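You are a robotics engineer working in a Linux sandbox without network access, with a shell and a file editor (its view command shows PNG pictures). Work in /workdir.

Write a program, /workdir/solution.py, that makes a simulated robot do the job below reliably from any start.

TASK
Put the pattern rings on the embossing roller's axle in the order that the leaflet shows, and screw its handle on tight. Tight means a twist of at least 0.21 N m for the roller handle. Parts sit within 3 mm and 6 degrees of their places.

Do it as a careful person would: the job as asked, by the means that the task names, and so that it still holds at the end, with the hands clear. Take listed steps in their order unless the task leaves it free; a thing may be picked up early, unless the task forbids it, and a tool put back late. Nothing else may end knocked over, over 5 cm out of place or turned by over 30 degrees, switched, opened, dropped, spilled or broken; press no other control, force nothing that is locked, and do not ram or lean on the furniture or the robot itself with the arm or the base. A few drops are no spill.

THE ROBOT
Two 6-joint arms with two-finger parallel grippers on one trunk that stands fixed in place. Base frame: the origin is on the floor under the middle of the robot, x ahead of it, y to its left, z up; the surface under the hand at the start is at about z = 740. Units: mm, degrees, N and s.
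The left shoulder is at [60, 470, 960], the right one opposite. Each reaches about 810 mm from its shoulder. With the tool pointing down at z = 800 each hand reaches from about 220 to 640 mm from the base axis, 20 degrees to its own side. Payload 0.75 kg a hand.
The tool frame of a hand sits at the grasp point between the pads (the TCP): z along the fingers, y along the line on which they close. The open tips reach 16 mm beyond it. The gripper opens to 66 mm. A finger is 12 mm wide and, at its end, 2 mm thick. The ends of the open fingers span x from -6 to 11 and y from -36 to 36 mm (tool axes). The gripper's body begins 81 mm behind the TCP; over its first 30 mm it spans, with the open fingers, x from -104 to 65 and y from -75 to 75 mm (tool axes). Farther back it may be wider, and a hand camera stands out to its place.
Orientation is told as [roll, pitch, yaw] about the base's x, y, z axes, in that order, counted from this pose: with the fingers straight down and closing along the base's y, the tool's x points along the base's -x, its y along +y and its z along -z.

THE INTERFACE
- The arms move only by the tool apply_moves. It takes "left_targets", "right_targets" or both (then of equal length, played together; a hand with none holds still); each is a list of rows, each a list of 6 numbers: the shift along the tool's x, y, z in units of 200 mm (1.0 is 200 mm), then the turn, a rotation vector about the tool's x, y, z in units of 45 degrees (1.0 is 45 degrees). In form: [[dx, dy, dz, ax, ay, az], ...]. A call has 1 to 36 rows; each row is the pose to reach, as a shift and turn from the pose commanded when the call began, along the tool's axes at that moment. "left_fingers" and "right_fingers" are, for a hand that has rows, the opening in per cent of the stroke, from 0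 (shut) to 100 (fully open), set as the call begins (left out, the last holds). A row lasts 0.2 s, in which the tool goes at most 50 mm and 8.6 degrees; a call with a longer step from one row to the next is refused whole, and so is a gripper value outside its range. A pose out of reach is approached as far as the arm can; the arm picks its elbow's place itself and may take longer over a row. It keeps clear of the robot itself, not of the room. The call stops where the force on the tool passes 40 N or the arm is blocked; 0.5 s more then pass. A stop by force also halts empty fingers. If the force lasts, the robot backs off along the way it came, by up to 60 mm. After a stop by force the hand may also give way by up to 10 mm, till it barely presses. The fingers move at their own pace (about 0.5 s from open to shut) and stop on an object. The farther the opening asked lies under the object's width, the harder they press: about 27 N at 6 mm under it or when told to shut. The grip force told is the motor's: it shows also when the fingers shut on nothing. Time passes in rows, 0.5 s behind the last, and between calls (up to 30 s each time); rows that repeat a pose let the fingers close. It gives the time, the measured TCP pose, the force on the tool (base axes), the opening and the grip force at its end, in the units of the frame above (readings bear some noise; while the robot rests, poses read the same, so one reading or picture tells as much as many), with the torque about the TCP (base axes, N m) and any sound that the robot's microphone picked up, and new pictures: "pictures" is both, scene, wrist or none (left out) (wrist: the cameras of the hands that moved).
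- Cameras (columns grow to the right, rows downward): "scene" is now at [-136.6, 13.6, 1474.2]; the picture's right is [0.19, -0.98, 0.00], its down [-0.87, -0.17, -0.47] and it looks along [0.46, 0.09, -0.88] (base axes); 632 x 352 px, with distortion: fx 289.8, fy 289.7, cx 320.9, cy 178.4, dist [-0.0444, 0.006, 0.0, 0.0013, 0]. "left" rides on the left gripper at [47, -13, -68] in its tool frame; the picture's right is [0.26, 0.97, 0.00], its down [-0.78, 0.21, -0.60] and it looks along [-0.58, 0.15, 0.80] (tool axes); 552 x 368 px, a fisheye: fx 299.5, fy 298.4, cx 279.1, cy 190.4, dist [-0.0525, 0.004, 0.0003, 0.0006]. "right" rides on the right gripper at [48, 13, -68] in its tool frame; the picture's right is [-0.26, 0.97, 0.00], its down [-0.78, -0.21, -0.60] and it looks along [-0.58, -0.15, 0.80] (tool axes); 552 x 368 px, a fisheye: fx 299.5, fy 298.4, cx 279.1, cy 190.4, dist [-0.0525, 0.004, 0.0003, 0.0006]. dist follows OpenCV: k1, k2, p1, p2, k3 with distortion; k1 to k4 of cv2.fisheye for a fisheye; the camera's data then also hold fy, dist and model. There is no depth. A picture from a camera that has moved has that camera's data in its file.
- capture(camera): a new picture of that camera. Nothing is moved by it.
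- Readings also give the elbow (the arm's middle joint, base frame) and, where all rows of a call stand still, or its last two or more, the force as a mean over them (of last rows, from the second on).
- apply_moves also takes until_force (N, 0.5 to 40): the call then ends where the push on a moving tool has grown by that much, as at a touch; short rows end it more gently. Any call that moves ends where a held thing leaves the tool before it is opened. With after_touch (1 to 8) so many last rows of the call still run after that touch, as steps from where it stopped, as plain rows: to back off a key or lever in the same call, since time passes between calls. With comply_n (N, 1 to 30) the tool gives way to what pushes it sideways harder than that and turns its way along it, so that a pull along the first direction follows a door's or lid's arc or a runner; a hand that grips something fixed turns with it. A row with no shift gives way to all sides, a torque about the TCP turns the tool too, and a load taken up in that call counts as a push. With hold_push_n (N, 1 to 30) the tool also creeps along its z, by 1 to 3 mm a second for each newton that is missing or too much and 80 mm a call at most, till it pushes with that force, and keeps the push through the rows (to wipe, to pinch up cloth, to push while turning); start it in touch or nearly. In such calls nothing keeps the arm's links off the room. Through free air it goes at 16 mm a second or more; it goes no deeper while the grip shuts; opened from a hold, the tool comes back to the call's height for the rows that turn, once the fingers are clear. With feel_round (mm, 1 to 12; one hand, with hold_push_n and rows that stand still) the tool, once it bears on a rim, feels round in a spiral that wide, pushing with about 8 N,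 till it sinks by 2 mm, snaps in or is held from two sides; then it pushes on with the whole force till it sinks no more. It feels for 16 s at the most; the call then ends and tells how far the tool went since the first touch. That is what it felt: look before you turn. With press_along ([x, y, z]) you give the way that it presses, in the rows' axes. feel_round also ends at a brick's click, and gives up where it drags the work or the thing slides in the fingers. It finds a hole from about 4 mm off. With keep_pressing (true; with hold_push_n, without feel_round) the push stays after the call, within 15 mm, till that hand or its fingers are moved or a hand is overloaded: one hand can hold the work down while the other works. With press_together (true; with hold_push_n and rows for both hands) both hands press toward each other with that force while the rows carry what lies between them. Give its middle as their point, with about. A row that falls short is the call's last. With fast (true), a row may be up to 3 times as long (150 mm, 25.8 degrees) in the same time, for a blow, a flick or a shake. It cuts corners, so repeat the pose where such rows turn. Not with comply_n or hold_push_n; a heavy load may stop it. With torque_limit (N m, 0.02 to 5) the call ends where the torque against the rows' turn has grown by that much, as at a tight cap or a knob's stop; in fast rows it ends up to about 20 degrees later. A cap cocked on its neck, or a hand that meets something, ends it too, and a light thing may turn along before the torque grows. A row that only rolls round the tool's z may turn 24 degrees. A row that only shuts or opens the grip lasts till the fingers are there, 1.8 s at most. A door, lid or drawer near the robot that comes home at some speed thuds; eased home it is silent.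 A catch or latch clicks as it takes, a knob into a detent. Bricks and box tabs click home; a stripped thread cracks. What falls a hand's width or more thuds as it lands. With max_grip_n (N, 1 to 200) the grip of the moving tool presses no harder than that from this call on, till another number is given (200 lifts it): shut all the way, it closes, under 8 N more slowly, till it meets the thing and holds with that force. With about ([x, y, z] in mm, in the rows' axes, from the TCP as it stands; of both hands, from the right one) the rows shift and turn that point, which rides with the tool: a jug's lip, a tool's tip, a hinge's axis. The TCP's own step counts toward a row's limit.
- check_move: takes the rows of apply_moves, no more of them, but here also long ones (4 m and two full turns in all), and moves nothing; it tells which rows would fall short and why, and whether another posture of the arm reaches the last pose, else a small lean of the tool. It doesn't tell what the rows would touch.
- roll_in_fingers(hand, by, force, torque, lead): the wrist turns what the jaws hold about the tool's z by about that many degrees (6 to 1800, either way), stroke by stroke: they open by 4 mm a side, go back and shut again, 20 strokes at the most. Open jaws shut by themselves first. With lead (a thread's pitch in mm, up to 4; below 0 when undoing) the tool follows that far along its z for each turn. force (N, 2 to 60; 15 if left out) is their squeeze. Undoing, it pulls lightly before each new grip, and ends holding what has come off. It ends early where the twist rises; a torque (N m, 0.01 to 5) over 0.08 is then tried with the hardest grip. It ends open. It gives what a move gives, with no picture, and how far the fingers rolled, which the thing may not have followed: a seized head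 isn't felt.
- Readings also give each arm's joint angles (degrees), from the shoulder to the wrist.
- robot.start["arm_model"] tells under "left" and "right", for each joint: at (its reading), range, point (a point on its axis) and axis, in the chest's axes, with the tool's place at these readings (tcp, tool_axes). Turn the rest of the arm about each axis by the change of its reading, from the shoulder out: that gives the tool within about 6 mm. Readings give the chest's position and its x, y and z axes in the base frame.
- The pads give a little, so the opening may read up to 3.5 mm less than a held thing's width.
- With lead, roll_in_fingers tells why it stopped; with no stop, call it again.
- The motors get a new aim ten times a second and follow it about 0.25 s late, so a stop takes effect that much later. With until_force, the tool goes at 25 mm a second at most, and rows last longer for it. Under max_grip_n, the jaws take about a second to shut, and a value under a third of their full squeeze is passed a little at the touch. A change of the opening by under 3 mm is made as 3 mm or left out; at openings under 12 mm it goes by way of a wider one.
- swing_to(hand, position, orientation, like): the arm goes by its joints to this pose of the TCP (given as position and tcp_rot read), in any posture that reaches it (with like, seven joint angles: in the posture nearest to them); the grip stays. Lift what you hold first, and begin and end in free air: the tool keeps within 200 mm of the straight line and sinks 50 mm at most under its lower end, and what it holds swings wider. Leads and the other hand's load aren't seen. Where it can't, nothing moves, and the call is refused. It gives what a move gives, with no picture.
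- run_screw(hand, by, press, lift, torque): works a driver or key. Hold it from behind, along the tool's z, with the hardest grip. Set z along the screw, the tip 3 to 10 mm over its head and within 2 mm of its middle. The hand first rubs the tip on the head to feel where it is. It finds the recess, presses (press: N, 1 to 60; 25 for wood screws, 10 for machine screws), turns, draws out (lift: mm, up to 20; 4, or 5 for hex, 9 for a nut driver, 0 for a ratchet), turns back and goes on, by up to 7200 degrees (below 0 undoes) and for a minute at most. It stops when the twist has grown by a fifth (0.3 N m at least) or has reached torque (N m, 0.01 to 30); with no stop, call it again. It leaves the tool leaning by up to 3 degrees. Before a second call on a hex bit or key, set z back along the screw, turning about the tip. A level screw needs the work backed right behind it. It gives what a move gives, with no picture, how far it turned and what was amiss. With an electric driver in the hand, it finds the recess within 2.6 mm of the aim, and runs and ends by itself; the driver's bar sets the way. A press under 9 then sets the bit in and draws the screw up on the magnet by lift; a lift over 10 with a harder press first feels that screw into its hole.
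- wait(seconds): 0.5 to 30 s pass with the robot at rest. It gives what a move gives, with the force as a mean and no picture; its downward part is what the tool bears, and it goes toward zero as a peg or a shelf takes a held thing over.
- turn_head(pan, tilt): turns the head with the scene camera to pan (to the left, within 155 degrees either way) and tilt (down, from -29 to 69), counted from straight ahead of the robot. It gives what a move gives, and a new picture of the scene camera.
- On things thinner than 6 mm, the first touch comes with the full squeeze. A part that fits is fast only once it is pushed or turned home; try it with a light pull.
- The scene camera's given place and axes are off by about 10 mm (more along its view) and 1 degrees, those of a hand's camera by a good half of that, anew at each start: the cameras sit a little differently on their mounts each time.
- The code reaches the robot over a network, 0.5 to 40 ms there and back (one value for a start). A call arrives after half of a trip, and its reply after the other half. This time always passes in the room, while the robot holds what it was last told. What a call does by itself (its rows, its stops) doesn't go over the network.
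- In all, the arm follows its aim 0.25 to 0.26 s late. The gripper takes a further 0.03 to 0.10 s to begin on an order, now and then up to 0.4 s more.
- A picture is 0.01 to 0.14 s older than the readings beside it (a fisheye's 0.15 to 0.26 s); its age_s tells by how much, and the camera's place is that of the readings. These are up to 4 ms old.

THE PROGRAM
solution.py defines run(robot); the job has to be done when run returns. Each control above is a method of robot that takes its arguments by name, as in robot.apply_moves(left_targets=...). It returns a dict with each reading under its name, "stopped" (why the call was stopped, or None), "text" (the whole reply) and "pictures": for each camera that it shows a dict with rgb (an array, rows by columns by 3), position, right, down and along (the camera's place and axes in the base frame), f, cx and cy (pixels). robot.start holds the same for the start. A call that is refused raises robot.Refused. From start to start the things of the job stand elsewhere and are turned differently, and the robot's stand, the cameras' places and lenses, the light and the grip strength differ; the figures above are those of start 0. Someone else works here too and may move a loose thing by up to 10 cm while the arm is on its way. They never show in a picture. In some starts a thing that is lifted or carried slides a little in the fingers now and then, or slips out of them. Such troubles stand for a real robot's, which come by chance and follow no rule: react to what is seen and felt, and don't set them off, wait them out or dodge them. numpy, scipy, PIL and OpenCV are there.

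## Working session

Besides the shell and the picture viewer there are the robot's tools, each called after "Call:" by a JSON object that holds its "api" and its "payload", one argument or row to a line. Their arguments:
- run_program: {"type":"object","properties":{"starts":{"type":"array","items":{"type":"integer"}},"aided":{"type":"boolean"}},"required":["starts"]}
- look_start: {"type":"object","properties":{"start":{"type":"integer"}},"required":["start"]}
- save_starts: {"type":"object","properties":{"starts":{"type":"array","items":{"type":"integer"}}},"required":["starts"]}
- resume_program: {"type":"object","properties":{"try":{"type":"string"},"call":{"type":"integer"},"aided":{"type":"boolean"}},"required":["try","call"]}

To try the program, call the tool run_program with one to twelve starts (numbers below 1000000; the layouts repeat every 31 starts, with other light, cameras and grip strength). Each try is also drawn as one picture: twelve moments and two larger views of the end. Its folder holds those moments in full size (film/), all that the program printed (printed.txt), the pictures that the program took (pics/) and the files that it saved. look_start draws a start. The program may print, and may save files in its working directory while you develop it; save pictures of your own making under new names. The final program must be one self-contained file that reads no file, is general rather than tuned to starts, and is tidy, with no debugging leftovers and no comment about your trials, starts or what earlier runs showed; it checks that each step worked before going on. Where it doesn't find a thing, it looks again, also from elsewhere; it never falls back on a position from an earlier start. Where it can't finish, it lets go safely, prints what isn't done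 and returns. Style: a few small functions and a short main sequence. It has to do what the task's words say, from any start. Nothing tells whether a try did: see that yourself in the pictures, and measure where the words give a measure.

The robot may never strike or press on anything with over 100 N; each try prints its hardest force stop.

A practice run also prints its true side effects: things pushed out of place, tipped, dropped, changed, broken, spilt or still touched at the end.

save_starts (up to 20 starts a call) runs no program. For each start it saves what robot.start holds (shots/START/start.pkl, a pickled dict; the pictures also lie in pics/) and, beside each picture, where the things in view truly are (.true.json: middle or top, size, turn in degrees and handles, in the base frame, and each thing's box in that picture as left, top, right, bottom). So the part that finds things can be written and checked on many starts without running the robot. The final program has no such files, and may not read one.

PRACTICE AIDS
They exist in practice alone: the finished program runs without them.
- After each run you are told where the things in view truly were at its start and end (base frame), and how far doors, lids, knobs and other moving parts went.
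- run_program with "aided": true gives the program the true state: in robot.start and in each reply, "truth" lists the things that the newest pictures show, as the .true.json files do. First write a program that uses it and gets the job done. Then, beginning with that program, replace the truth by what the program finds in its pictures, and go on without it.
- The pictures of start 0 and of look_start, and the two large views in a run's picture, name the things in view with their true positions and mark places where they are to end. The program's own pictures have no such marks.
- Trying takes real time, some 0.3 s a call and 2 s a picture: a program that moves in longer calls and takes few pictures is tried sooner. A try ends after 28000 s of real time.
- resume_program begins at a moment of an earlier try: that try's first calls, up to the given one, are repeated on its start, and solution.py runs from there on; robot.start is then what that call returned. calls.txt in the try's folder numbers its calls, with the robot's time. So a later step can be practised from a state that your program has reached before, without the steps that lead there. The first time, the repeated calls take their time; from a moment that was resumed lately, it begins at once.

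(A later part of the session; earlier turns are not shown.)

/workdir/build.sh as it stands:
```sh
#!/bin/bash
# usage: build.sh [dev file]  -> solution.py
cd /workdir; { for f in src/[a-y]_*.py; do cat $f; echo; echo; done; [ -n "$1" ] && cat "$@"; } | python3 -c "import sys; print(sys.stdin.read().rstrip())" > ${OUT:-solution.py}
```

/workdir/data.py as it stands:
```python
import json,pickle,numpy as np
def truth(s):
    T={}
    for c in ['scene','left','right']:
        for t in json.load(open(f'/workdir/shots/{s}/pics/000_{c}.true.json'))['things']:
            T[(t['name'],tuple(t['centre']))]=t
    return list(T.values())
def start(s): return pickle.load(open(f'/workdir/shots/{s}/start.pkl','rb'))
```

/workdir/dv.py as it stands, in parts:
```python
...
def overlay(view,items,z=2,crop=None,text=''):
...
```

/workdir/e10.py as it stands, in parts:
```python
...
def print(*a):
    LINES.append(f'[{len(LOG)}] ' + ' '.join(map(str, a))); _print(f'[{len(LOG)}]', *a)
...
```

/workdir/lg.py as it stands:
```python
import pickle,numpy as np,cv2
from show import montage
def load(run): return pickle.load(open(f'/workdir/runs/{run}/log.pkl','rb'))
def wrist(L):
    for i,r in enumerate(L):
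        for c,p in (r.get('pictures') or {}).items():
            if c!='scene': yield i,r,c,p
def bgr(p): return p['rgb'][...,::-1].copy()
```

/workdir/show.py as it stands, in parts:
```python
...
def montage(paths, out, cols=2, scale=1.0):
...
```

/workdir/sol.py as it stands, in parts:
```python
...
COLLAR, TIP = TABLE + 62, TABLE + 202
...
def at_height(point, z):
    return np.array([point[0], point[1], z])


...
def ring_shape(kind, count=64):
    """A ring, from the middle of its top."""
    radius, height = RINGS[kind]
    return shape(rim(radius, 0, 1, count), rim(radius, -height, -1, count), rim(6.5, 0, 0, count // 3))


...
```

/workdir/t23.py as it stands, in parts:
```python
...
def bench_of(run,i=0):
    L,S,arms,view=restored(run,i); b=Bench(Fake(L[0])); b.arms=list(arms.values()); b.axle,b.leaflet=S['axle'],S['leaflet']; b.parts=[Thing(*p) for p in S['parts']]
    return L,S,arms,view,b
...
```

```bash
cd /workdir && cat src/c_vision.py src/d_find.py
```

```text
# ---------------------------------------------------------------- finding outlines in pictures

# Points on a thing's edges: their place and direction, the normals of the two faces that meet there,
# and for the flank of a round part how far it stands out to the side.
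Shape = namedtuple("Shape", "point along face other bulge")
Match = namedtuple("Match", "point axes quality")


def shape(*parts):
    return Shape(*(np.concatenate(column) for column in zip(*parts)))


def rim(radius, z, face, count=48):
    """A circle round the z axis, where a wall meets a face that looks up (1), down (-1) or is not there (0)."""
    out = level(np.arange(count) * 360 / count)
    return out * radius + z * UP, np.cross(UP, out), out, np.tile(face * UP, (count, 1)), np.zeros(count)


def edge(start, end, face, other, count=8, bulge=0.0):
    points = np.linspace(start, end, 2 * count + 1)[1::2]
    return (points, *(np.tile(v, (count, 1)) for v in (unit(np.subtract(end, start)), face, other)),
            np.full(count, bulge))


def flanks(radius, low, high, count=8):
    return shape(*(edge(low * UP, high * UP, UP, UP, count, side * radius) for side in (-1, 1)))


def ring_shape(kind, count=64):
    """A ring, from the middle of its top."""
    radius, height = RINGS[kind]
    return shape(rim(radius, 0, 1, count), rim(radius, -height, -1, count), rim(6.5, 0, 0, count // 3))


def given_pose(picture):
    axes = np.array([picture["right"], picture["down"], picture["along"]], float).T
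    return np.array(picture["position"], float), Rotation.from_matrix(axes).as_matrix()


class View:
    """A picture, with the pose of its camera and the arm that carried it."""

    def __init__(self, picture, place, axes, arm=None):
        self.picture, self.place, self.axes, self.arm = picture, place, axes, arm
        self.joints = arm.joints.copy() if arm else None
        self.rgb = cv2.GaussianBlur(picture["rgb"].astype(np.float32), (0, 0), 0.6)

    def pixels(self, points):
        lens, k = self.picture, self.picture["dist"]
        x, y, z = np.moveaxis((points - self.place) @ self.axes, -1, 0)
        r = np.sqrt(x * x + y * y) + 1e-9
        if lens["model"] == "fisheye":
            t, terms = np.arctan2(r, z), [k[3], k[2], k[1], k[0], 1]
        else:
            t, terms = r / np.maximum(z, r / 3), [k[1], k[0], 1]
        gain = t * np.polyval(terms, t * t) / r
        return np.stack([lens["f"] * gain * x + lens["cx"], lens["fy"] * gain * y + lens["cy"]], -1)

    def holds(self, pixels, margin=2):
        return np.all((pixels > margin) & (pixels < np.array(self.rgb.shape[1::-1]) - 1 - margin), axis=-1)

    def sees(self, point, margin=10):
        return self.holds(self.pixels(point), margin)

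    def sample(self, pixels, image=None):
        return cv2.remap(self.rgb if image is None else image, pixels.astype(np.float32), None, cv2.INTER_LINEAR,
                         borderMode=cv2.BORDER_REPLICATE)

    def outline(self, form, points, axes):
        """Pixels, their normals and whether they show, for a shape set at each of several poses."""
        eye = ((self.place - points)[:, None] @ axes) - form.point
        sight = unit(eye)
        shows = (np.maximum(dot(sight, form.face), dot(sight, form.other)) > 0.12) | (form.bulge != 0)
        local = form.point + (form.bulge[:, None] * unit(np.cross(form.along, eye)) if form.bulge.any() else 0)
        back = flip(axes)
        places = points[:, None] + local @ back
        pixels = self.pixels(places)
        normals = unit(self.pixels(places + 0.2 * form.along @ back) - pixels)[..., ::-1] * [1, -1]
        return pixels, normals, shows

    def grain(self, blur):
        """The direction of the edges at each pixel, as a doubled angle, strong and weak edges counting alike."""
        image = np.log(self.rgb + 25)
        image = cv2.GaussianBlur(image + 1.5 * (image - image.mean(2, keepdims=True)), (0, 0), max(0.3, 0.6 * blur))
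        slope = (np.gradient(image, axis=1) + 1j * np.gradient(image, axis=0)) * max(1, 0.7 * blur)
        grain = (slope ** 2).sum(2) / ((abs(slope) ** 2).sum(2) + 0.04 ** 2)
        return cv2.GaussianBlur(np.dstack([grain.real, grain.imag]).astype(np.float32), (0, 0), max(0.5, 0.5 * blur))

    def scores(self, form, points, axes=np.eye(3), step=2.0):
        """How well the picture's edges run along a shape at each of many places, about a step apart."""
        scores, seen = np.zeros(len(points)), np.flatnonzero(self.sees(points, 0))
        axes = np.broadcast_to(axes, (len(points), 3, 3))
        if len(seen):
            grain = self.grain(step * self.picture["f"] / np.median(norm(points[seen] - self.place)))
            for batch in np.array_split(seen, 1 + len(seen) // 3000):
                pixels, normals, shows = self.outline(form, points[batch], axes[batch])
                doubled = np.stack([normals[..., 0] ** 2 - normals[..., 1] ** 2, 2 * normals.prod(-1)], -1)
                inside = shows & self.holds(pixels)
                total = np.sum(dot(self.sample(pixels, grain), doubled) * inside, 1)
                scores[batch] = total / np.maximum(inside.sum(1), 0.7 * shows.sum(1) + 1e-9)
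        return scores

    def edges(self, pixels, normals, reach):
        """How far along each normal the nearest good edge lies, and how much it counts."""
        steps, rows = np.arange(-reach - 1, reach + 1.1, 0.5), np.arange(len(pixels))
        lines = pixels[:, None] + steps[:, None] * normals[:, None]
        colours = np.mean([self.sample(lines + d * normals[:, None, ::-1] * [1, -1]) for d in (-1.5, 0, 1.5)], 0)
        change = (colours[:, 2:] - colours[:, :-2]) / (colours.mean((1, 2), keepdims=True) + 25)
        slope = np.sqrt(np.sum(change ** 2 + 4 * (change - change.mean(2, keepdims=True)) ** 2, 2))
        before, middle, after, steps = slope[:, :-2], slope[:, 1:-1], slope[:, 2:], steps[2:-2]
        peak = (middle >= before) & (middle >= after)
        best = rows, np.argmax(peak * np.minimum(middle, 0.1 + 0.2 * middle) * np.exp(-0.5 * (steps / reach) ** 2), 1)
        a, b, c = before[best], middle[best], after[best]
        shift = steps[best[1]] + 0.25 * np.clip((a - c) / (a - 2 * b + c - 1e-9), -2, 2)
        return shift, peak[best] * b ** 2 / (b ** 2 + 0.035 ** 2)

    def fit(self, form, point, axes, spread, reaches=(4, 3, 2, 2)):
        """Snap a shape to the picture's edges. Spread: how far it may shift along and turn about its own axes."""
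        spread, change = np.array(spread, float), np.zeros(6)
        for reach in reaches:
            trials = change + 0.05 * np.eye(7, 6, -1)
            pixels, normals, shows = self.outline(form, point + trials[:, :3] @ axes.T, axes @ spin(trials[:, 3:]))
            rates = dot(pixels[1:] - pixels[0], normals[0]).T / 0.05
            shifts, strengths = self.edges(pixels[0], normals[0], reach)
            used, step = shows[0] & self.holds(pixels[0], reach + 1), np.zeros(6)
            for scale in np.maximum(0.7, reach / np.array([1, 2, 3, 3])):
                weights = used * strengths / (1 + ((shifts - rates @ step) / scale) ** 2)
                step = np.linalg.solve((rates.T * weights) @ rates + np.diag(spread ** -2),
                                       rates.T @ (weights * shifts) - change / spread ** 2)
            change += step
        quality = weights.sum() / max(used.sum(), 0.7 * shows[0].sum(), 1)
        return Match(point + axes @ change[:3], axes @ spin(change[3:]), quality)

    def ray_to(self, point, z):
        """Where the line of sight through a point comes to a height."""
        return self.place + (point - self.place) * (z - self.place[2]) / (point[2] - self.place[2])


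def grid(centre, half, step, axes=np.eye(3)):
    counts = (np.array(half) / step).astype(int)
    return centre + step * np.array(list(product(*(range(-n, n + 1) for n in counts))), float) @ axes.T


def peaks(points, scores, apart, least, most=30):
    """The best scoring points that lie apart from each other."""
    found, scores = [], scores.copy()
    while len(found) < most and scores.max() > least:
        found.append(points[scores.argmax()])
        scores[norm(points - found[-1]) < apart] = 0
    return found
# ---------------------------------------------------------------- the things in a picture

# A ring's colour against the table: log of red over green, of blue over green, and of brightness.
TINTS = {"grey": (0.0, 0.03, -0.32), "black": (0.01, 0.03, -0.95), "yellow": (0.12, -0.76, -0.33),
         "pink": (0.34, 0.12, -0.16), "blue": (-0.32, 0.31, -0.35), "green": (-0.35, -0.22, -0.32)}
FIELD = grid(np.array([480, 0, LYING]), (320, 520, 0), 3.5)
FINGERS = shape(*(edge(np.multiply(a, (1, side, 1)), np.multiply(b, (1, side, 1)), X, -UP, 10)
                  for side in (-1, 1) for a, b in (((-1.3, 33, 15.6), (8.6, 33, 15.6)),
                                                   ((-1.3, 33, 15.6), (-8.5, 35, -4)),
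                                                   ((8.6, 34.5, 15.6), (12.1, 44.4, -4)))))


def colours_round(view, point, radii, axes=np.eye(3)):
    around = level(np.arange(0, 360, 15.0)) @ axes.T
    return view.sample(view.pixels(point + np.array(radii)[:, None, None] * around)).reshape(-1, 3)


def ring_colour(view, top, radius):
    """Which of the rings' colours a disc on the table has, if any."""
    body = np.median(colours_round(view, top, radius * np.array([0.55, 0.7, 0.8])), 0)
    white = np.percentile(colours_round(view, top, radius * np.array([1.5, 1.9])), 70, axis=0)
    red, green, blue = np.log((body + 10) / (white + 10))
    gaps = {kind: norm(np.subtract((red - green, blue - green, (red + green + blue) / 3), tint) * (1, 1, 0.4))
            for kind, tint in TINTS.items()}
    return min(gaps, key=gaps.get) if min(gaps.values()) < 0.3 else None


def has_hole(view, top):
    hole, body = (colours_round(view, top, radii).mean(1) for radii in ((1, 3, 5), (11, 14)))
    return np.percentile(hole, 10) < 0.85 * np.median(body)


def ring_near(view, kind, near, half):
    """The ring of this colour that lies on the table near a place, or None."""
    top, step = at_height(near, TABLE + RINGS[kind][1]), max(1.0, norm(near - view.place) / 250)
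    places = grid(top, (half, half, 0), step)
    for place in peaks(places, view.scores(ring_shape(kind, 32), places, step=step), 12, 0.35, 3):
        ring = view.fit(ring_shape(kind), place, np.eye(3), (20, 20, 20, 1.5, 1.5, 0.01))
        size = norm(view.ray_to(ring.point, top[2]) - view.place) / norm(ring.point - view.place)
        if (ring.quality > 0.55 and 0.85 < size < 1.12 and ring_colour(view, ring.point, RINGS[kind][0]) == kind
                and (kind == "black" or has_hole(view, ring.point))):
            return ring.point
    return None


def rings_in(view):
    """Colour and top of each ring that shows on the table."""
    sight = FIELD - view.place
    places = FIELD[(-sight[:, 2] > 0.4 * norm(sight))]
    radii = (18, 24, 28)
    scores = np.array([view.scores(shape(rim(radius, 0, 1, 18)), places, step=3.5) for radius in radii])
    found = []
    for place in peaks(places, scores.max(0), 25, 0.45):
        kind = ring_colour(view, place, radii[scores[:, norm(places - place).argmin()].argmax()])
        top = ring_near(view, kind, place, 10) if kind else None
        if top is not None:
            found.append((kind, top))
    return found


def ring_at(view, kind, top, axes, half):
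    """A ring off the table, within so many mm of where it should be along these axes, or None."""
    places = grid(top, half, 1.0, axes)
    near = places[view.scores(ring_shape(kind, 32), places, step=1.5).argmax()]
    ring = view.fit(ring_shape(kind), near, axes, (*np.array(half) / 3, 8, 8, 0.01), (12, 8, 5, 3, 2, 2))
    return ring if ring.quality > 0.35 else None


def grasp_point_in(views):
    """The grasp point in the hand camera's frame, from its open fingers, which stay dark in all the views."""
    picture = dict(views[0].picture, rgb=np.percentile([view.picture["rgb"] for view in views], 75, axis=0))
    view = View(picture, *views[0].arm.mount)
    places = grid(np.zeros(3), (15, 15, 18), 1.5)
    near = places[view.scores(FINGERS, places, step=1.5).argmax()]
    fingers = view.fit(FINGERS, near, np.eye(3), (9, 9, 9, 0.01, 0.01, 0.01), (8, 5, 3, 2, 2))
    return (fingers.point - view.place) @ view.axes if fingers.quality > 0.5 else None


def handle_shape():
    """The handle, from the middle of its square grip; z points away from the ferrule."""
    parts = [rim(14, -MOUTH, -1, 36), flanks(14, -MOUTH, -21, 8)]
    for face, other in zip(level(np.arange(4) * 90), level(np.arange(4) * 90 + 90)):
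        corner = 11.9 * (face + other)
        parts += [edge(corner - 16 * UP, corner + 16 * UP, face, other, 10),
                  edge(corner - 2 * other + 17 * UP, corner - 22 * other + 17 * UP, face, UP, 6)]
    return shape(*parts)


HANDLE = handle_shape()
NECK = shape(flanks(14, -31, -20, 10), rim(14, -20, 0))
FERRULE = shape(NECK, rim(14, -MOUTH, -1), rim(4, -MOUTH, -1, 12))


def lying(heading):
    """Axes of the handle on the table with its ferrule toward the heading."""
    return euler("ZY", heading, -91.6)


def purple(views, points):
    """How purple these points are in most of the views."""
    shades = []
    for view in views:
        white, inside = np.percentile(view.rgb, 85, axis=(0, 1)), view.sees(points, 2)
        columns, rows = np.round(view.pixels(points).T * inside).astype(int)
        red, green, blue = np.log((view.rgb[rows, columns] + 10) / (white + 10)).T
        shades.append(inside * np.clip(np.minimum(red, blue) - green, 0, 0.2))
    return np.sort(shades, 0)[-4:].mean(0)


def handle_in(views, places):
    """The handle, if it lies at one of these places."""
    best, least = None, 0.62
    for place in peaks(places, purple(views, places), 30, 0.05, 4):
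        near = sorted(views, key=lambda view: -purple([view], place[None])[0] / norm(view.place - place))[:4]
        heading = 0
        for step, turns in ((3, np.arange(0, 360, 10)), (1.2, np.arange(-18, 19, 3))):
            spots = grid(place, (5 * step, 5 * step, 0), step)
            spots, headings = np.repeat(spots, len(turns), 0), np.tile(heading + turns, len(spots))
            scores = np.mean([view.scores(HANDLE, spots, lying(headings), step) for view in near], 0)
            scores += purple(near, spots - 6 * level(headings)) - purple(near, spots + 30 * level(headings))
            place, heading = spots[scores.argmax()], headings[scores.argmax()]
        if scores.max() > least:
            best, least = near[0].fit(HANDLE, place, lying(heading), (0.3, 3, 3, 4, 0.3, 0.3)), scores.max()
    return best


def handle_at(view, point, axes):
    """The handle close to the camera, where it may have slid or tipped between the pads, or None."""
    places, tips = grid(point, (7, 0, 9), 1.0, axes), axes @ euler("Y", np.arange(-15, 16, 3))
    scores = np.array([view.scores(FERRULE, places, tipped, 0.7) for tipped in tips])
    tipped, place = np.unravel_index(scores.argmax(), scores.shape)
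    handle = view.fit(FERRULE, places[place], tips[tipped], (3, 2, 3, 0.3, 3, 0.01), (6, 4, 3, 2, 2))
    return handle if handle.quality > 0.4 else None


def seated(view, seat):
    """Whether the handle stands with its mouth down at this point, as seen from beside the axle."""
    places = grid(seat + MOUTH * UP, (2.5, 2.5, 8), 0.8)
    near = places[view.scores(NECK, places, step=0.6).argmax()]
    handle = view.fit(NECK, near, np.eye(3), (1, 1, 3, 0.3, 0.3, 0.01), (4, 3, 2, 2))
    return handle.quality > 0.4 and abs(handle.point[2] - MOUTH - seat[2]) < 3


def bare_axle(stacked):
    return shape(flanks(4, -11, -1, 10), flanks(6, max(stacked - TIP, -45) - 4, -15, 10))


def axle_in(views, near, form):
    """The axle's tip, where the bearings in which the views see it cross; None if none sees it."""
    sides, offsets = [], []
    for view in views:
        axes = euler("Z", bearing(near - view.place))
        places = grid(near, (0, 6, 0), 0.25, axes)
        tip = view.fit(form, places[view.scores(form, places, step=0.4).argmax()], axes,
                       (0.1, 3, 0.1, 0.3, 0.1, 0.01), (3, 2, 2))
        if tip.quality > 0.4:
            sides.append(axes[:, 1])
            offsets.append((tip.point - near) @ axes[:, 1])
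    return near + np.linalg.lstsq(sides, offsets, rcond=0.15)[0] if sides else None


def best_place(views, form, places):
    """Where a standing thing's outline agrees best with all the views."""
    scores = sum(view.scores(form, places, step=2.5) for view in views)
    return places[scores.argmax()] if scores.max() > 1.8 + np.median(scores) else None
```

```bash
cd /workdir && cat src/e_world.py fe.py fe2.py fe3.py t15.py ln.py dv.py vn.py t20.py t23.py
```

```text
# ---------------------------------------------------------------- where things are, and how far the arms are off

class Thing:
    """A part at a known height; its place on the table is worked out from sightings."""

    def __init__(self, kind, point, axes=np.eye(3)):
        self.kind, self.point, self.axes = kind, np.array(point, float), axes


# A thing (or, with None, the arm's own grasp point) as seen in a hand camera's frame, and how sure its range is.
Sighting = namedtuple("Sighting", "arm joints thing seen doubt")


def sighting(view, thing, point):
    seen = (point - view.place) @ view.axes
    return Sighting(view.arm, view.joints, thing, seen, 0.5 + seen @ seen / 5000)


def misses(arm, errors, joints, points, seen, doubts):
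    """By how many standard errors sightings miss their things, across and along the line of sight."""
    places, axes = arm.camera(joints, errors)
    points = np.where(np.isnan(points), arm.tool(joints, errors)[0], points)
    expected, ranges = np.einsum("ni,nij->nj", points - places, axes), norm(seen)
    across = (unit(expected) - unit(seen)) * (ranges / (0.2 + ranges / 1000))[:, None]
    return np.c_[across, (norm(expected) - ranges) / doubts]


def adjust(arms, sightings):
    """Find the arms' errors and the things' places that fit all sightings best."""
    things = list(dict.fromkeys(s.thing for s in sightings if s.thing))
    guesses, size = np.array([thing.point for thing in things]), len(Arm.SPREAD)
    groups = [[(s.joints, things.index(s.thing) if s.thing else -1, s.seen, s.doubt) for s in sightings if s.arm is arm]
              for arm in arms]
    groups = [[np.array(column) for column in zip(*group)] for group in groups]

    def unpack(x):
        shifts = x[len(arms) * size:].reshape(-1, 2) * 20
        return x[:len(arms) * size].reshape(-1, size) * Arm.SPREAD, guesses + np.pad(shifts, ((0, 0), (0, 1)))

    def residuals(x):
        errors, points = unpack(x)
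        points = np.r_[points, np.full((1, 3), np.nan)]
        gaps = np.concatenate([misses(arm, own, group[0], points[group[1]], *group[2:])
                               for arm, own, group in zip(arms, errors, groups) if group])
        return np.r_[(gaps / (1 + dot(gaps, gaps)[:, None] / 4) ** 0.35).ravel(), x]

    start = np.r_[np.ravel([arm.errors / Arm.SPREAD for arm in arms]), np.zeros(2 * len(things))]
    errors, points = unpack(least_squares(residuals, start, method="lm", ftol=1e-4).x)
    for arm, own in zip(arms, errors):
        arm.errors = own
    for thing, point in zip(things, points):
        thing.point = point


def pair_up(view, found, rings):
    """Sightings of known rings among those found in a view that may be some degrees off."""
    pairs = [(ring, view.place + view.axes @ seen) for kind, seen in found for ring in rings if ring.kind == kind]
    if not pairs:
        return []
    known, seen = (unit(np.array(points) - view.place) for points in zip(*((r.point, top) for r, top in pairs)))
    turns = np.cross(seen, known)
    gaps = np.degrees(norm(seen + np.cross(turns[:, None], seen) - known))
    gaps = gaps[np.argmax(np.exp(-(gaps / 2.5) ** 2).sum(1) - (np.degrees(norm(turns)) / 8) ** 2)]
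    return [sighting(view, ring, top) for (ring, top), gap in zip(pairs, gaps) if gap < 3]


def gather(finds, kinds):
    """Group what calibrated views found into rings with their sightings, keeping those seen most often."""
    groups = {}
    for view, kind, seen in sorted(finds, key=lambda find: norm(find[2])):
        point = view.place + view.axes @ seen
        top = view.ray_to(point, TABLE + RINGS[kind][1])
        ring = next((r for r in groups if r.kind == kind and norm(r.point - top) < 20), Thing(kind, top))
        groups.setdefault(ring, []).append(sighting(view, ring, point))
    ranked = sorted(groups, key=lambda ring: -len(groups[ring]))
    return {ring: groups[ring] for kind in RINGS for ring in [r for r in ranked if r.kind == kind][:kinds.count(kind)]}


def finds_in(views):
    return [(view, kind, (top - view.place) @ view.axes) for view in views for kind, top in rings_in(view)]


def calibrate(arms, scene, views):
    """Calibrate the arms on the rings and on their own fingers. Gives the rings."""
    rings = [Thing(kind, scene.ray_to(top, TABLE + RINGS[kind][1])) for kind, top in rings_in(scene)]
    finds, fingers = finds_in(views), []
    for arm in arms:
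        seen = grasp_point_in([view for view in views if view.arm is arm])
        if seen is None:
            raise Trouble(f"the {arm.side} fingers do not show in their camera")
        fingers.append(Sighting(arm, arm.joints, None, seen, 0.5))
    paired = [seen for view in views for seen in pair_up(view, [find[1:] for find in finds if find[0] is view], rings)]
    if len(paired) < 8:
        raise Trouble("too few rings show on the table")
    for _ in range(4):
        adjust(arms, fingers + paired)
        for view in views:
            view.place, view.axes = view.arm.camera(view.joints)
        rings = list(dict.fromkeys(seen.thing for seen in paired))
        paired = sum(gather(finds, ORDER).values(), [])
    return rings
from dv import *
import json,glob
def layout(n):
    start=pickle.load(open(f'shots/{n}/start.pkl','rb')); T=[]
    for f in glob.glob(f'shots/{n}/pics/*.true.json'):
        for t in json.load(open(f))['things']:
            if not any(t['name']==u['name'] and t['centre']==u['centre'] for u in T): T.append(t)
    b=Bench(Fake(start)); b.parts=[Thing(k,p) for k,p in true_rings(T)]; D={t['name']:t for t in T}
    for a in b.arms: a.bent=1
    if 'roller axle' in D: b.axle=at_height(D['roller axle']['centre'],TIP).astype(float)
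    if 'roller handle' in D:
        h=D['roller handle']; ax=lying(h['yaw']+180); b.parts.append(Thing('handle',at_height(h['centre']+9*ax[:,2],LYING),ax))
    if b.axle is not None: b.leaflet=at_height(np.array(D['leaflet']['centre'])-[92,0,0],TABLE) if 'leaflet' in D else at_height(b.axle+150*X,TABLE)
    return b
if __name__=='__main__':
    for n in range(31):
        b=layout(n); out=[]
        if b.axle is None: print(n,'no axle',len(b.parts)); continue
        for p in b.parts:
            res=[]
            for k in (0,11 if p.kind=='handle' else max(i for i,c in enumerate(ORDER) if c==p.kind)):
                b.stack=ORDER[:k]; G=list((handle_grips if p.kind=='handle' else ring_grips)(b,p))
                rooms=[(b.room(g.arm,g.point,g.axes,g.gap,p),g.direct) for g in G]
                res+=[round(max([r for r,d in rooms if d],default=-100)),round(max(r for r,d in rooms))]
            if min(res)<4: out.append(f'{p.kind}{(p.point-b.axle)[:2].astype(int)}{res}')
        print(n,len(b.parts),b.axle[:2].astype(int),*out,flush=True)
from fe import *
def cands(*axes): return [a.ravel() for a in np.meshgrid(*axes)]
def best(b,p,mode):
    out=(-99,)
    for arm in b.arms:
        if p.kind=='handle':
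            turn,skew,lean,off=cands((0,90,180,270),(-20,-10,0,10,20),(0,15,30,40,45,50),(-14,0,14)); along=p.axes[:,2]
            ax=leaning(bearing(along)+turn+skew,lean); end=turn%180>0
            pts=at_height(p.point,TABLE+2.5)-9*end[:,None]*along-ax@(NAIL-4*X)+(off*~end)[:,None]*ax[...,1]
            r=b.room(arm,pts,ax,66,p)
            if mode==0: r=np.where(off==0,b.room(arm,pts,ax,40,p)*~end,0)*(skew==0)
            k=r.argmax(); out=max(out,(round(r[k]),arm.side[0],turn[k],skew[k],lean[k],off[k])); continue
        R,H=RINGS[p.kind]
        turn,lean,side=cands(np.arange(-120,121,5),(0,10,20,30,35,40,45,50,55),(-1,1) if mode else (0,))
        ax=leaning(bearing(p.point-arm.shoulder)+turn,lean)
        pts=at_height(p.point,TABLE+(H-4.5 if mode else H/5))-ax@NAIL+34*side[:,None]*ax[...,1]
        r=b.room(arm,pts,ax,66 if mode else min(2*R+12,66),p); k=(np.minimum(r,12)-lean/1000).argmax(); out=max(out,(round(r[k]),arm.side[0],turn[k],lean[k],side[k]))
    return out
for n in range(31):
    b=layout(n)
    for p in b.parts:
        last=11 if p.kind=='handle' else max(i for i,c in enumerate(ORDER) if c==p.kind); b.stack=ORDER[:last]
        if norm(p.point-b.axle*[1,1,0]-750*UP)>130 and p.point[0]<600: continue
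        r=best(b,p,0)
        if r[0]<5:
            w=best(b,p,1); b.stack=[]; print(n,b.axle[:2].astype(int),p.kind,(p.point-b.axle)[:2].astype(int),'plain',r[0],best(b,p,0)[0],'wall',w,best(b,p,1),flush=True)
from fe import *
def cands(*axes): return [a.ravel() for a in np.meshgrid(*axes)]
def best(b,p,mode):
    res=[]
    for arm in b.arms:
        R,H=RINGS[p.kind]
        if mode==1:
            turn,lean,side=cands(np.arange(-60,61,2.5),np.arange(30,61,2.5),(-1,1)); roll=side*0
        else: turn,lean,roll=cands(np.arange(-60,61,5),np.arange(30,61,2.5),np.arange(-180,180,30)); side=roll*0
        ax=leaning(bearing(p.point-arm.shoulder)+turn,lean)@euler('Z',roll)
        nail=NAIL if mode==1 else np.array([3.6,0,15.6])
        pts=at_height(p.point,TABLE+H-(4.5 if mode==1 else 1))-ax@nail+34*side[:,None]*ax[...,1]
        if mode==3: pts=pts-14*level(bearing(p.point-arm.shoulder))+2*UP
        r=b.room(arm,pts,ax,66 if mode==1 else 0,p); k=(np.minimum(r,12)-lean/1000).argmax(); res.append((round(r[k]),arm.side[0],turn[k],lean[k],side[k] or roll[k]))
    return [r for r in res if r[0]>0]
for n in (2,14,26,12,30,23):
    b=layout(n)
    for p in b.parts:
        d=p.point-b.axle
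        if p.kind!='handle' and d[0]>55 and abs(d[1])<70: print(n,p.kind,d[:2],*[f'\n   {m} {best(b,p,m)}' for m in (1,2,3)],flush=True)
from dv import *
L=load(sys.argv[1]); a,b=int(sys.argv[3]),int(sys.argv[4])
for i,c,q,r in commands(L,sys.argv[2]):
    if a<=i<=b:
        s=sys.argv[2]; print(i,len(r['call'][1].get(s+'_targets',[])),np.array(r[s+'_position']).round(1),'q',q.round(1),'lag',(c-q).round(2),'F',np.array(r[s+'_wrist_force']).round(0), r['stopped'] or '')
import pickle,sys,re
for run in sys.argv[1].split(','):
    N=pickle.load(open(f'runs/{run}/notes.pkl','rb'))
    for l in N[0][1]:
        if len(sys.argv)<3 or re.search(sys.argv[2],l): print(re.sub(r'array|\s{2,}',' ',l))
from sol import *
from lg import load,wrist,bgr,montage
import data,time,sys,pickle
np.set_printoptions(precision=2,suppress=True,linewidth=200,legacy='1.25')
NAME={'guide':'grey','spacer':'black','fluted':'yellow','ribbed':'pink','beaded':'blue','quilted':'green'}
def true_rings(T): return [(k:=NAME[t['name'].split()[0]],np.r_[t['centre'][:2],TABLE+RINGS[k][1]]) for t in T if t['name'].endswith(' ring')]
def overlay(view,items,z=2,crop=None,text=''):
    im=cv2.resize(view.picture['rgb'][...,::-1],None,fx=z,fy=z,interpolation=cv2.INTER_CUBIC)
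    for form,p,a in items:
        px,n,sh=view.outline(form,p[None],a)
        for u in px[0][sh[0]]: cv2.circle(im,tuple(((u+.5)*z).astype(int)),1,(0,0,255),-1)
    if crop is not None:
        c,w,h=crop; u=(view.pixels(c)*z).astype(int) if len(c)==3 else (np.array(c)*z).astype(int); B=1500
        im=cv2.copyMakeBorder(im,B,B,B,B,0)[u[1]+B-h:u[1]+B+h,u[0]+B-w:u[0]+B+w].copy()
    cv2.putText(im,text,(3,15),0,.45,(0,0,255),1)
    return im
class Fake:
    def __init__(s,start): s.start=start
def replay(run,sides=None,pick=None):
    L=load(run); rb=Fake(L[0]); arms={c:Arm(rb,c) for c in('left','right')}; views=[]
    for i,r,c,p in wrist(L):
        if i==0 or (pick is not None and i not in pick): continue
        a=arms[c]; a.read(r)
        if a.mount is None:
            place,axes=given_pose(p); a.mount=(place-a.told[0])@a.told[1],a.told[1].T@axes
        v=View(p,*a.camera(),a); v.i=i; v.reply=r; views.append(v)
    sc=[r['pictures']['scene'] for r in L[1:] if 'scene' in (r.get('pictures') or {})][0]
    return L,[a for a in arms.values() if a.mount is not None],View(sc,*given_pose(sc)),views
def align(rings,T):
    """rigid 2-D map from truth to the program's frame"""
    R=true_rings(T); A=[];B=[]
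    for r in rings:
        k,t=min(R,key=lambda x:norm(x[1]-r.point)+1000*(x[0]!=r.kind))
        if norm(t-r.point)<45: A.append(t);B.append(r.point)
    A,B=np.array(A),np.array(B); ca,cb=A.mean(0),B.mean(0); h=np.angle(np.sum(((B-cb)[:,:2]@[1,1j])*np.conj((A-ca)[:,:2]@[1,1j])),deg=True); Rz=euler('Z',h)
    f=lambda p:(np.array(p,float)-ca)@Rz.T+cb
    return f,h,norm(f(A)-B)
import os
def calibrated(run):
    L,arms,sc,views=replay(run); fn=f'v/cal2_{run}.pkl'
    if not os.path.exists(fn):
        rings,S=map_rings(arms,sc,views); pickle.dump(([a.errors for a in arms],[(r.kind,r.point) for r in rings]),open(fn,'wb'))
    E,R=pickle.load(open(fn,'rb')); rings=[Thing(*r) for r in R]
    for a,e in zip(arms,E): a.errors=e
    for v in views: v.place,v.axes=v.arm.camera(v.joints)
    f,h,e=align(rings,L[0]['truth']); T={t['name']:t for t in L[0]['truth']}
    return L,arms,sc,views,rings,f,h,T
def commands(L,side):
    """tracked command (joints) and reading per call of this arm"""
    arm=Arm(Fake(L[0]),side); cp=None; out=[]
    for i,r in enumerate(L[1:],1):
        name,kw=r['call']
        if name=='swing_to' and kw['hand']==side: cp,cR=np.array(kw['position']),euler('xyz',*kw['orientation'])@DOWNWARD
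        elif name=='apply_moves' and side+'_targets' in kw and cp is not None:
            t=np.array(kw[side+'_targets'][-1]); cp=cp+cR@t[:3]*200; cR=cR@spin(t[3:]*45)
        else: continue
        arm.read(r)
        if r['stopped']: cp,cR=arm.told
        out.append((i,arm.inverse(cp,cR),arm.joints.copy(),r))
    return out
from dv import *
def notes(run): return pickle.load(open(f'runs/{run}/notes.pkl','rb'))
def draw(L,n,z=1.3,w=200,h=150):
    name,i,side,place,axes,items=n; v=View(L[i]['pictures'][side],place,axes)
    return overlay(v,[(Shape(*f),p,a) for f,p,a in items],z,(items[0][1],w,h),f'{name} {i}')
if __name__=='__main__':
    run=sys.argv[1]; L=load(run); N=[n for n in notes(run) if n[0] in sys.argv[2].split(',')]
    if len(sys.argv)>3: N=[n for n in N if int(sys.argv[3])<=n[1]<=int(sys.argv[4])]
    montage([draw(L,n) for n in N[:12]],'v/a.png',4,1)
from dv import *
def restored(run, i=-1):
    L=load(run); S=[n for n in pickle.load(open(f'runs/{run}/notes.pkl','rb')) if n[0]=='state'][i][2]
    arms={c:Arm(Fake(L[0]),c) for c in('left','right')}
    for a,e,m in zip(arms.values(),S['errors'],S['mounts']): a.errors,a.mount=e,m
    def view(i):
        r=L[i]; c=[c for c in r['pictures'] if c!='scene'][0]; a=arms[c]; a.read(r); v=View(r['pictures'][c],*a.camera(),a); v.tool=a.tool(); return v
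    return L,S,arms,view
if __name__=='__main__':
    L,S,arms,view=restored('018_start6'); ims=[]
    for i in (12,23,31):
        v=view(i); p,a=v.tool; hp,ha=p+a@S['held'][0],a@S['held'][1]
        F=shape(HANDLE,rim(4,-MOUTH,0,16),rim(14,-18,0,36))
        m=v.fit(F,hp,ha,(3,3,3,3,3,1),(12,8,5,3,2,2)); print((m.point-hp)@a, spin_of(m.axes@ha.T)@a, m.quality)
        ims.append(overlay(v,[(F,m.point,m.axes),(flanks(4,-11,-1,10),S['tips']['right'],np.eye(3))],2.6,((270,135),260,360)))
    montage(ims,'v/a.png',3,1)
from t20 import *
def bench_of(run,i=0):
    L,S,arms,view=restored(run,i); b=Bench(Fake(L[0])); b.arms=list(arms.values()); b.axle,b.leaflet=S['axle'],S['leaflet']; b.parts=[Thing(*p) for p in S['parts']]
    return L,S,arms,view,b
if __name__=='__main__':
    for run,side,n,calls in (('024_start24','right',6,(268,269,271,322,329)),('024_start12','left',10,(331,430,437))):
        L,S,arms,view,b=bench_of(run); b.stack=ORDER[:n]; b.parts=[]; a=arms[side]
        for i in calls:
            a.read(L[i]); C,R=balls_of(a,a.joints,a.width); P=b.posts(None); p,ax=a.tool()
            g=np.hypot((norm(C[:,None,:2]-P[:,:2])-P[:,2]).clip(0),(C[:,2:]-P[:,3]).clip(0))-R[:,None]
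            o=np.argsort(g.ravel())[:3]
            print(run,i,p-b.axle,round(bearing(ax[:,2])),round(np.degrees(np.arccos(-ax[2,2]))),a.width,[(((C[k//len(P)]-p)@ax).round().tolist(),k%len(P),g.ravel()[k].round(1)) for k in o])
    L,S,arms,view,b=bench_of('024_start24'); ims=[]
    def box(h,top):
        parts=[]
        for f,o in zip(level(np.arange(4)*90),level(np.arange(4)*90+90)):
            c=h*(f+o); parts+=[edge(c,c+top*UP,f,o,10),edge(c+top*UP,c+top*UP-2*h*o,f,UP,10),edge(c,c-2*h*o,f,f,10)]
        return shape(*parts)
    for i in [i for i,r,c,p in wrist(L) if i in(268,) or 95<i<125][:3]+[268]:
        v=view(i); ims.append(overlay(v,[(box(30,46),at_height(b.axle,TABLE),np.eye(3))],1.4,None,str(i)))
    montage(ims,'v/a.png',2,1)
```

```bash
cd /workdir && OUT=sol.py ./build.sh && python t15.py 025_start24 left 0 30; cat runs/025_start24/printed.txt | tail -20; echo; python ln.py 024_start0 | cut -c1-190 | head -70
```

```text
[8] 
  File "solution.py", line 1224, in run
    arm.move(point - 8 * UP + (*way, 0), axes, step=8); z2 = arm.tool()[0] - point
    ~~~~~~~~^^^^^^^^^^^^^^^^^^^^^^^^^^^^^^^^^^^^^^^^^^
  File "solution.py", line 224, in move
    stopped = self.follow(self.line(point, axes, step), **options)
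  File "solution.py", line 203, in follow
    stopped = self.send(commands[1:] + commands[-1:], **options)
  File "solution.py", line 182, in send
    self.read(self.robot.apply_moves(**self.rows(batch), **options))
              ~~~~~~~~~~~~~~~~~~~~~~^^^^^^^^^^^^^^^^^^^^^^^^^^^^^^^
  File "solution.py", line 1148, in call
    r = getattr(s.robot, name)(**kw)
           ~~~~~~~~~~~~^^
Refused: row 2 steps farther than a row can; nothing moved


[33] 12 [442.5 -40. 942. ] [ 135. 37.5 -202. ]
[40-40] axle_in (3,  ([-0.63, -0.13]))
[40-47] pick_up ('grey', 'right', True, -8.1, 'lean', 35, 'shift',  ([0.15, 1.66]), 'w', 54.2)
[50-50] ring_at ('grey', ( ([ 1.43, 1.51, -0.14]),  ([0.23, 0.12]), 0.58, 'grey'))
[50-50] axle_in (1,  ([ 0., -0.]))
[62-62] ring_at ('grey', ( ([-0.04, 0.04, -0.73]),  ([ 0.2 , -0.01]), 0.56, 'grey'))
[62-62] on_stack True
[63-71] pick_up ('black', 'right', True, -8.8, 'lean', 35, 'shift',  ([2.4 , 0.41]), 'w', 34.7)
[74-74] ring_at ('black', ( ([ 6.04, -1.96, -1.94]),  ([-1.04, -1.8 ]), 0.47, 'black'))
[74-74] axle_in (1,  ([-0.07, 0.08]))
[79] Trying again: the hand met something on its way down
[82-89] set_down ('black',  ([ 252.5, -130. , 750. ]))
[125-125] ring_at ('black', None)
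[127-127] ring_at ('black', None)
[129-129] ring_at ('black', None)
[123-129] on_stack False
[137-137] axle_in (3,  ([-0.43, -0.32]))
[137-144] pick_up ('black', 'left', True, -7.8, 'lean', 35, 'shift',  ([ 3.23, -1.33]), 'w', 34.7)
[147-147] ring_at ('black', ( ([ 4.03, 2.83, -0.83]),  ([-1.86, -0.44]), 0.49, 'black'))
[147-147] axle_in (1,  ([-0.02, -0.02]))
[158-158] ring_at ('black', ( ([-0.14, -0.13, 0.06]),  ([ 0.61, -0.15]), 0.55, 'black'))
[158-158] on_stack True
[159-169] pick_up ('yellow', 'left', True, -7.5, 'lean', 35, 'shift',  ([-0.76, -0.73]), 'w', 47.6)
[172-172] ring_at ('yellow', ( ([ 1.86, -0.17, -4.86]),  ([-2.8 , 4.79]), 0.52, 'yellow'))
[172-172] axle_in (1,  ([-0.17, -0.18]))
[173] Trying again: the left hand was stopped: stopped in row 3 (left hand): the held thing left the tool; the commanded pose is now the measured one
[212-212] ring_at ('yellow', None)
[214-214] ring_at ('yellow', None)
[216-216] ring_at ('yellow', None)
[210-216] on_stack False
[217-224] pick_up ('yellow', 'right', True, -7.4, 'lean', 35, 'shift',  ([0.28, 0.5 ]), 'w', 48.4)
[227-227] ring_at ('yellow', ( ([ 3.06, 0.31, -0.69]),  ([ 0.06, -0.11]), 0.54, 'yellow'))
[227-227] axle_in (1,  ([-0.01, 0.02]))
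[239] Trying again: the hand met something on its way down
[242-248] set_down ('yellow',  ([ 252.5, -130. , 749. ]))
[282-282] ring_at ('yellow', None)
[284-284] ring_at ('yellow', None)
[286-286] ring_at ('yellow', None)
[280-286] on_stack False
[287-295] pick_up ('yellow', 'left', True, -7.8, 'lean', 35, 'shift',  ([ 1.13, -2.22]), 'w', 48.0)
[298-298] ring_at ('yellow', ( ([ 3.31, 2.29, -0.79]),  ([-0.27, 1.29]), 0.53, 'yellow'))
[298-298] axle_in (1,  ([0.14, 0.14]))
[309] Trying again: the hand met something on its way down
[310-316] set_down ('yellow',  ([ 252.5, -130. , 749. ]))
[352-352] ring_at ('yellow', None)
[354-354] ring_at ('yellow', None)
[356-356] ring_at ('yellow', None)
[350-356] on_stack False
[357-366] pick_up ('yellow', 'left', True, -7.8, 'lean', 35, 'shift',  ([1.19, 1.44]), 'w', 48.4)
[369-369] ring_at ('yellow', ( ([ 2.44, 1.22, -1. ]),  ([0.3 , 0.64]), 0.55, 'yellow'))
[369-369] axle_in (1,  ([-0.18, -0.19]))
[379] Trying again: the hand met something on its way down
[380-386] set_down ('yellow',  ([ 252.5, -130. , 749. ]))
[424-424] ring_at ('yellow', None)
[426-426] ring_at ('yellow', None)
[428-428] ring_at ('yellow', None)
[422-428] on_stack False
[429-437] pick_up ('yellow', 'left', True, -7.8, 'lean', 35, 'shift',  ([ 1.36, -1.14]), 'w', 48.0)
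[440-440] ring_at ('yellow', ( ([ 2.23, 2.28, -0.99]),  ([-0.43, 0.7 ]), 0.53, 'yellow'))
[440-440] axle_in (1,  ([-0.15, -0.15]))
[452] Trying again: the hand met something on its way down
[453-459] set_down ('yellow',  ([ 252.5, -130. , 749. ]))
[495-495] ring_at ('yellow', None)
[497-497] ring_at ('yellow', None)
[499-499] ring_at ('yellow', None)
[493-499] on_stack False
[500-509] pick_up ('yellow', 'left', True, -7.8, 'lean', 35, 'shift',  ([0.2 , 0.75]), 'w', 48.0)
[512-512] ring_at ('yellow', ( ([ 2.18, 1. , -0.39]),  ([0.11, 0.51]), 0.54, 'yellow'))
[512-512] axle_in (1,  ([-0.15, -0.15]))
[525] Trying again: the hand met something on its way down
```

```bash
cd /workdir && python t15.py 024_start0 right 72 82; python t15.py 024_start0 left 170 175;  python t15.py 024_start0 right 228 241; python - <<'E'
from dv import *
L=load('025_start24')
for i,r in enumerate(L): print(i,np.round(r['left_joint angles'],1),np.round(r['left_position']),np.round(r['left_wrist_force']),r.get('stopped'),[ (t['centre'],t['tilt']) for t in r.get('truth',[]) if 'fluted' in t['name']])
E
cat runs/024_start0/printed.txt | tail -5; ls runs/024_start0
```

```text
72 7 [440.2 -41.3 995.6] q [48.4 20.9 80.7  0.1 42.9 -0.5] lag [-0.29 -1.98 -0.21  0.16  0.01 -0.29] F [7. 8. 1.] 
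73 1 [440.1 -41.4 995.9] q [48.4 20.9 80.7  0.1 42.9 -0.5] lag [-0.29 -1.95 -0.22  0.16 -0.03 -0.29] F [ 7.  8. -1.] 
74 2 [436.7 -45.7 969.8] q [48.6 22.  83.3 -0.9 41.2  0.3] lag [ 0.05 -0.4   0.09  0.22 -0.33 -0.33] F [-0. -1.  3.] 
75 2 [435.5 -45.3 968.1] q [48.7 22.  83.6 -1.  41.   0.4] lag [-0.09 -0.44  0.04  0.73 -0.33 -0.79] F [2. 1. 4.] 
76 3 [436.8 -44.2 960.6] q [48.6 22.4 84.7 -0.3 38.8 -0.2] lag [-0.11 -0.12  0.37  0.21 -0.29 -0.19] F [-2. -2.  7.] 
77 2 [437.3 -43.6 960.5] q [48.6 22.4 84.9 -0.3 38.2 -0.2] lag [ 0.17  0.09  0.4  -0.28  0.3   0.21] F [0. 0. 9.] 
78 2 [437.6 -43.9 960.5] q [48.6 22.4 84.9 -0.8 38.2  0.1] lag [0.13 0.26 0.43 0.02 0.61 0.08] F [ 3.  3. 12.] 
81 5 [ 435.3  -44.7 1034.1] q [48.7 19.5 75.  -0.6 51.6  0.1] lag [ 0.05 -1.47 -1.69  0.09  0.46 -0.31] F [ 1.  0. -4.] 
170 11 [439.  -37.9 995. ] q [53.4 34.4 58.5 -0.6 51.9 -3.4] lag [ 0.21 -0.28 -1.31 -0.23  0.13  0.37] F [-7.  8. -2.] 
171 1 [439.  -38.  995.1] q [53.4 34.4 58.6 -0.6 51.7 -3.4] lag [ 0.21 -0.23 -1.42 -0.23  0.29  0.36] F [-6.  9. -2.] 
172 3 [437.3 -40.4 969.3] q [53.9 39.1 53.3 -1.5 57.8 -2.9] lag [0. 0. 0. 0. 0. 0.] F [ 5. -6.  2.] stopped in row 3 (left hand): the held thing left the tool; the commanded pose is now the measured one
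173 1 [437.3 -39.7 969. ] q [53.9 39.2 53.1 -1.6 58.2 -2.9] lag [-0.   -0.09  0.2   0.13 -0.4  -0.05] F [-1.  1. -0.] 
174 4 [ 438.   -40.1 1055.8] q [53.9 40.8 34.  -1.6 73.8 -3.1] lag [-0.02  0.47  0.04  0.17 -0.06 -0.07] F [-8. 11. -5.] 
228 2 [437.8 -43.8 964.4] q [48.6 22.1 84.7 -0.5 38.4 -0.1] lag [ 0.15 -2.34  0.38 -0.14 -0.58  0.08] F [ 5.  6. -1.] 
229 2 [436.9 -44.6 965.2] q [48.6 21.8 85.  -0.5 38.4 -0.1] lag [ 0.16 -2.24  0.25 -0.12 -0.62  0.05] F [ 4.  6. -2.] 
230 3 [436.4 -43.8 954.7] q [48.7 22.2 86.8 -0.8 35.5  0.1] lag [ 0.03 -0.29 -0.24  0.1   0.09 -0.18] F [1. 1. 2.] 
231 4 [436.5 -44.  940.8] q [48.7 23.4 87.4 -0.8 34.4  0.1] lag [-0.19 -0.4  -0.02  0.22 -0.3  -0.27] F [1. 1. 3.] 
232 4 [437.5 -45.  921.6] q [48.5 24.8 89.1 -0.7 31.3 -0.1] lag [-0.08 -0.38  0.13  0.1  -0.6  -0.04] F [1. 0. 3.] 
233 5 [437.3 -44.  901.1] q [48.6 26.5 90.5 -1.  28.   0.4] lag [ 0.05 -0.5   0.29  0.17 -0.62 -0.26] F [1. 0. 2.] 
234 5 [436.9 -44.7 881.4] q [48.6 28.2 91.9 -0.9 25.1  0.2] lag [-0.2  -0.46  0.28  0.08 -0.76 -0.29] F [1. 2. 3.] 
235 5 [437.5 -45.  861.3] q [48.5 30.3 92.8 -0.9 22.2  0.2] lag [-0.13 -0.5   0.35  0.07 -0.85 -0.23] F [0. 1. 3.] 
236 4 [438.9 -44.  848.3] q [48.4 31.7 93.4 -0.9 19.4  0.2] lag [-0.08  0.07  0.46 -0.22 -0.87  0.29] F [-1. -1.  8.] 
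237 3 [439.4 -43.5 848.1] q [48.5 31.7 93.7 -1.2 18.5  0.7] lag [ 0.12  0.43  0.26 -0.01 -0.04 -0.15] F [ 1.  1. 11.] 
238 3 [439.4 -43.  848.2] q [48.5 31.8 93.3 -1.1 19.   0.4] lag [ 0.09  0.61 -0.29 -0.09  0.19 -0.09] F [-4. -4.  9.] 
241 9 [ 438.8  -41.5 1036.7] q [48.7 19.5 74.9 -0.8 50.1  0.2] lag [ 0.03 -1.9  -0.88  0.3  -0.08 -0.54] F [ 1.  1. -4.] 
0 [ 16.3 -20.9   0.  113.1   0.1  87.7   0.2] [ 299.  400. 1050.] [ 1. -0. -0.] None [([591.0, 224.0, 744.0], 0), ([359.0, -105.0, 744.0], 0)]
1 [ 16.3 -20.9   0.  113.1   0.   87.7   0.2] [ 299.  400. 1050.] [ 1. -0.  0.] None [([591.0, 224.0, 744.0], 0), ([359.0, -105.0, 744.0], 0)]
2 [ 26.3  16.3   0.   91.5  -3.3  29.4 -89.7] [567. 226. 993.] [-6.  3. -1.] None [([591.0, 224.0, 744.0], 0), ([359.0, -105.0, 744.0], 0)]
3 [  33.    25.3    0.   104.7 -101.9   22.5   14.4] [573. 225. 907.] [ 1. -1.  3.] None [([591.0, 224.0, 744.0], 0), ([359.0, -105.0, 744.0], 0)]
4 [  26.5   35.9    0.   101.  -155.5    4.2   63.2] [577. 219. 812.] [-6.  1.  3.] None [([521.0, 201.0, 745.0], 0), ([359.0, -105.0, 744.0], 0)]
5 [  26.5   36.     0.   100.9 -157.     4.2   64.3] [577. 219. 812.] [-6.  1.  2.] None [([515.0, 199.0, 744.0], 0), ([359.0, -105.0, 744.0], 0)]
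6 [  26.4   41.7    0.   100.2 -174.9    8.8   82.2] [576. 217. 772.] [-4.  2.  3.] None [([515.0, 199.0, 744.0], 0), ([359.0, -105.0, 744.0], 0)]
7 [  26.4   43.7    0.    99.9 -175.6   10.5   82.9] [576. 217. 758.] [-5.  1.  4.] None [([515.0, 199.0, 744.0], 0), ([359.0, -105.0, 744.0], 0)]
                    ~~~~~~~^^^^^^^^^^^^^
  File "solution.py", line 1128, in persist
    raise Trouble("too many attempts failed")
<run_path>.Trouble: too many attempts failed

calls.txt
film
film.png
log.pkl
notes.pkl
pics
printed.txt
solution.py
```

```bash
cd /workdir && cat > t24.py <<'E'
from t23 import *
L,S,arms,view,b=bench_of('024_start0'); ims=[]
print([i for i,r,c,p in wrist(L) if 205<i<230])
for i in (211,213,215):
    v=view(i); top=at_height(b.axle,COLLAR+28)
    ims.append(overlay(v,[(ring_shape('yellow'),top,np.eye(3))],2,(top,220,200),str(i)))
for i in (73,171,226):
    v=view(i); ims.append(overlay(v,[],2,((270,190),220,200),str(i)))
montage(ims,'v/a.png',3,1)
E
python t24.py
```

```text
[207, 209, 211, 213, 215, 219, 226]
```

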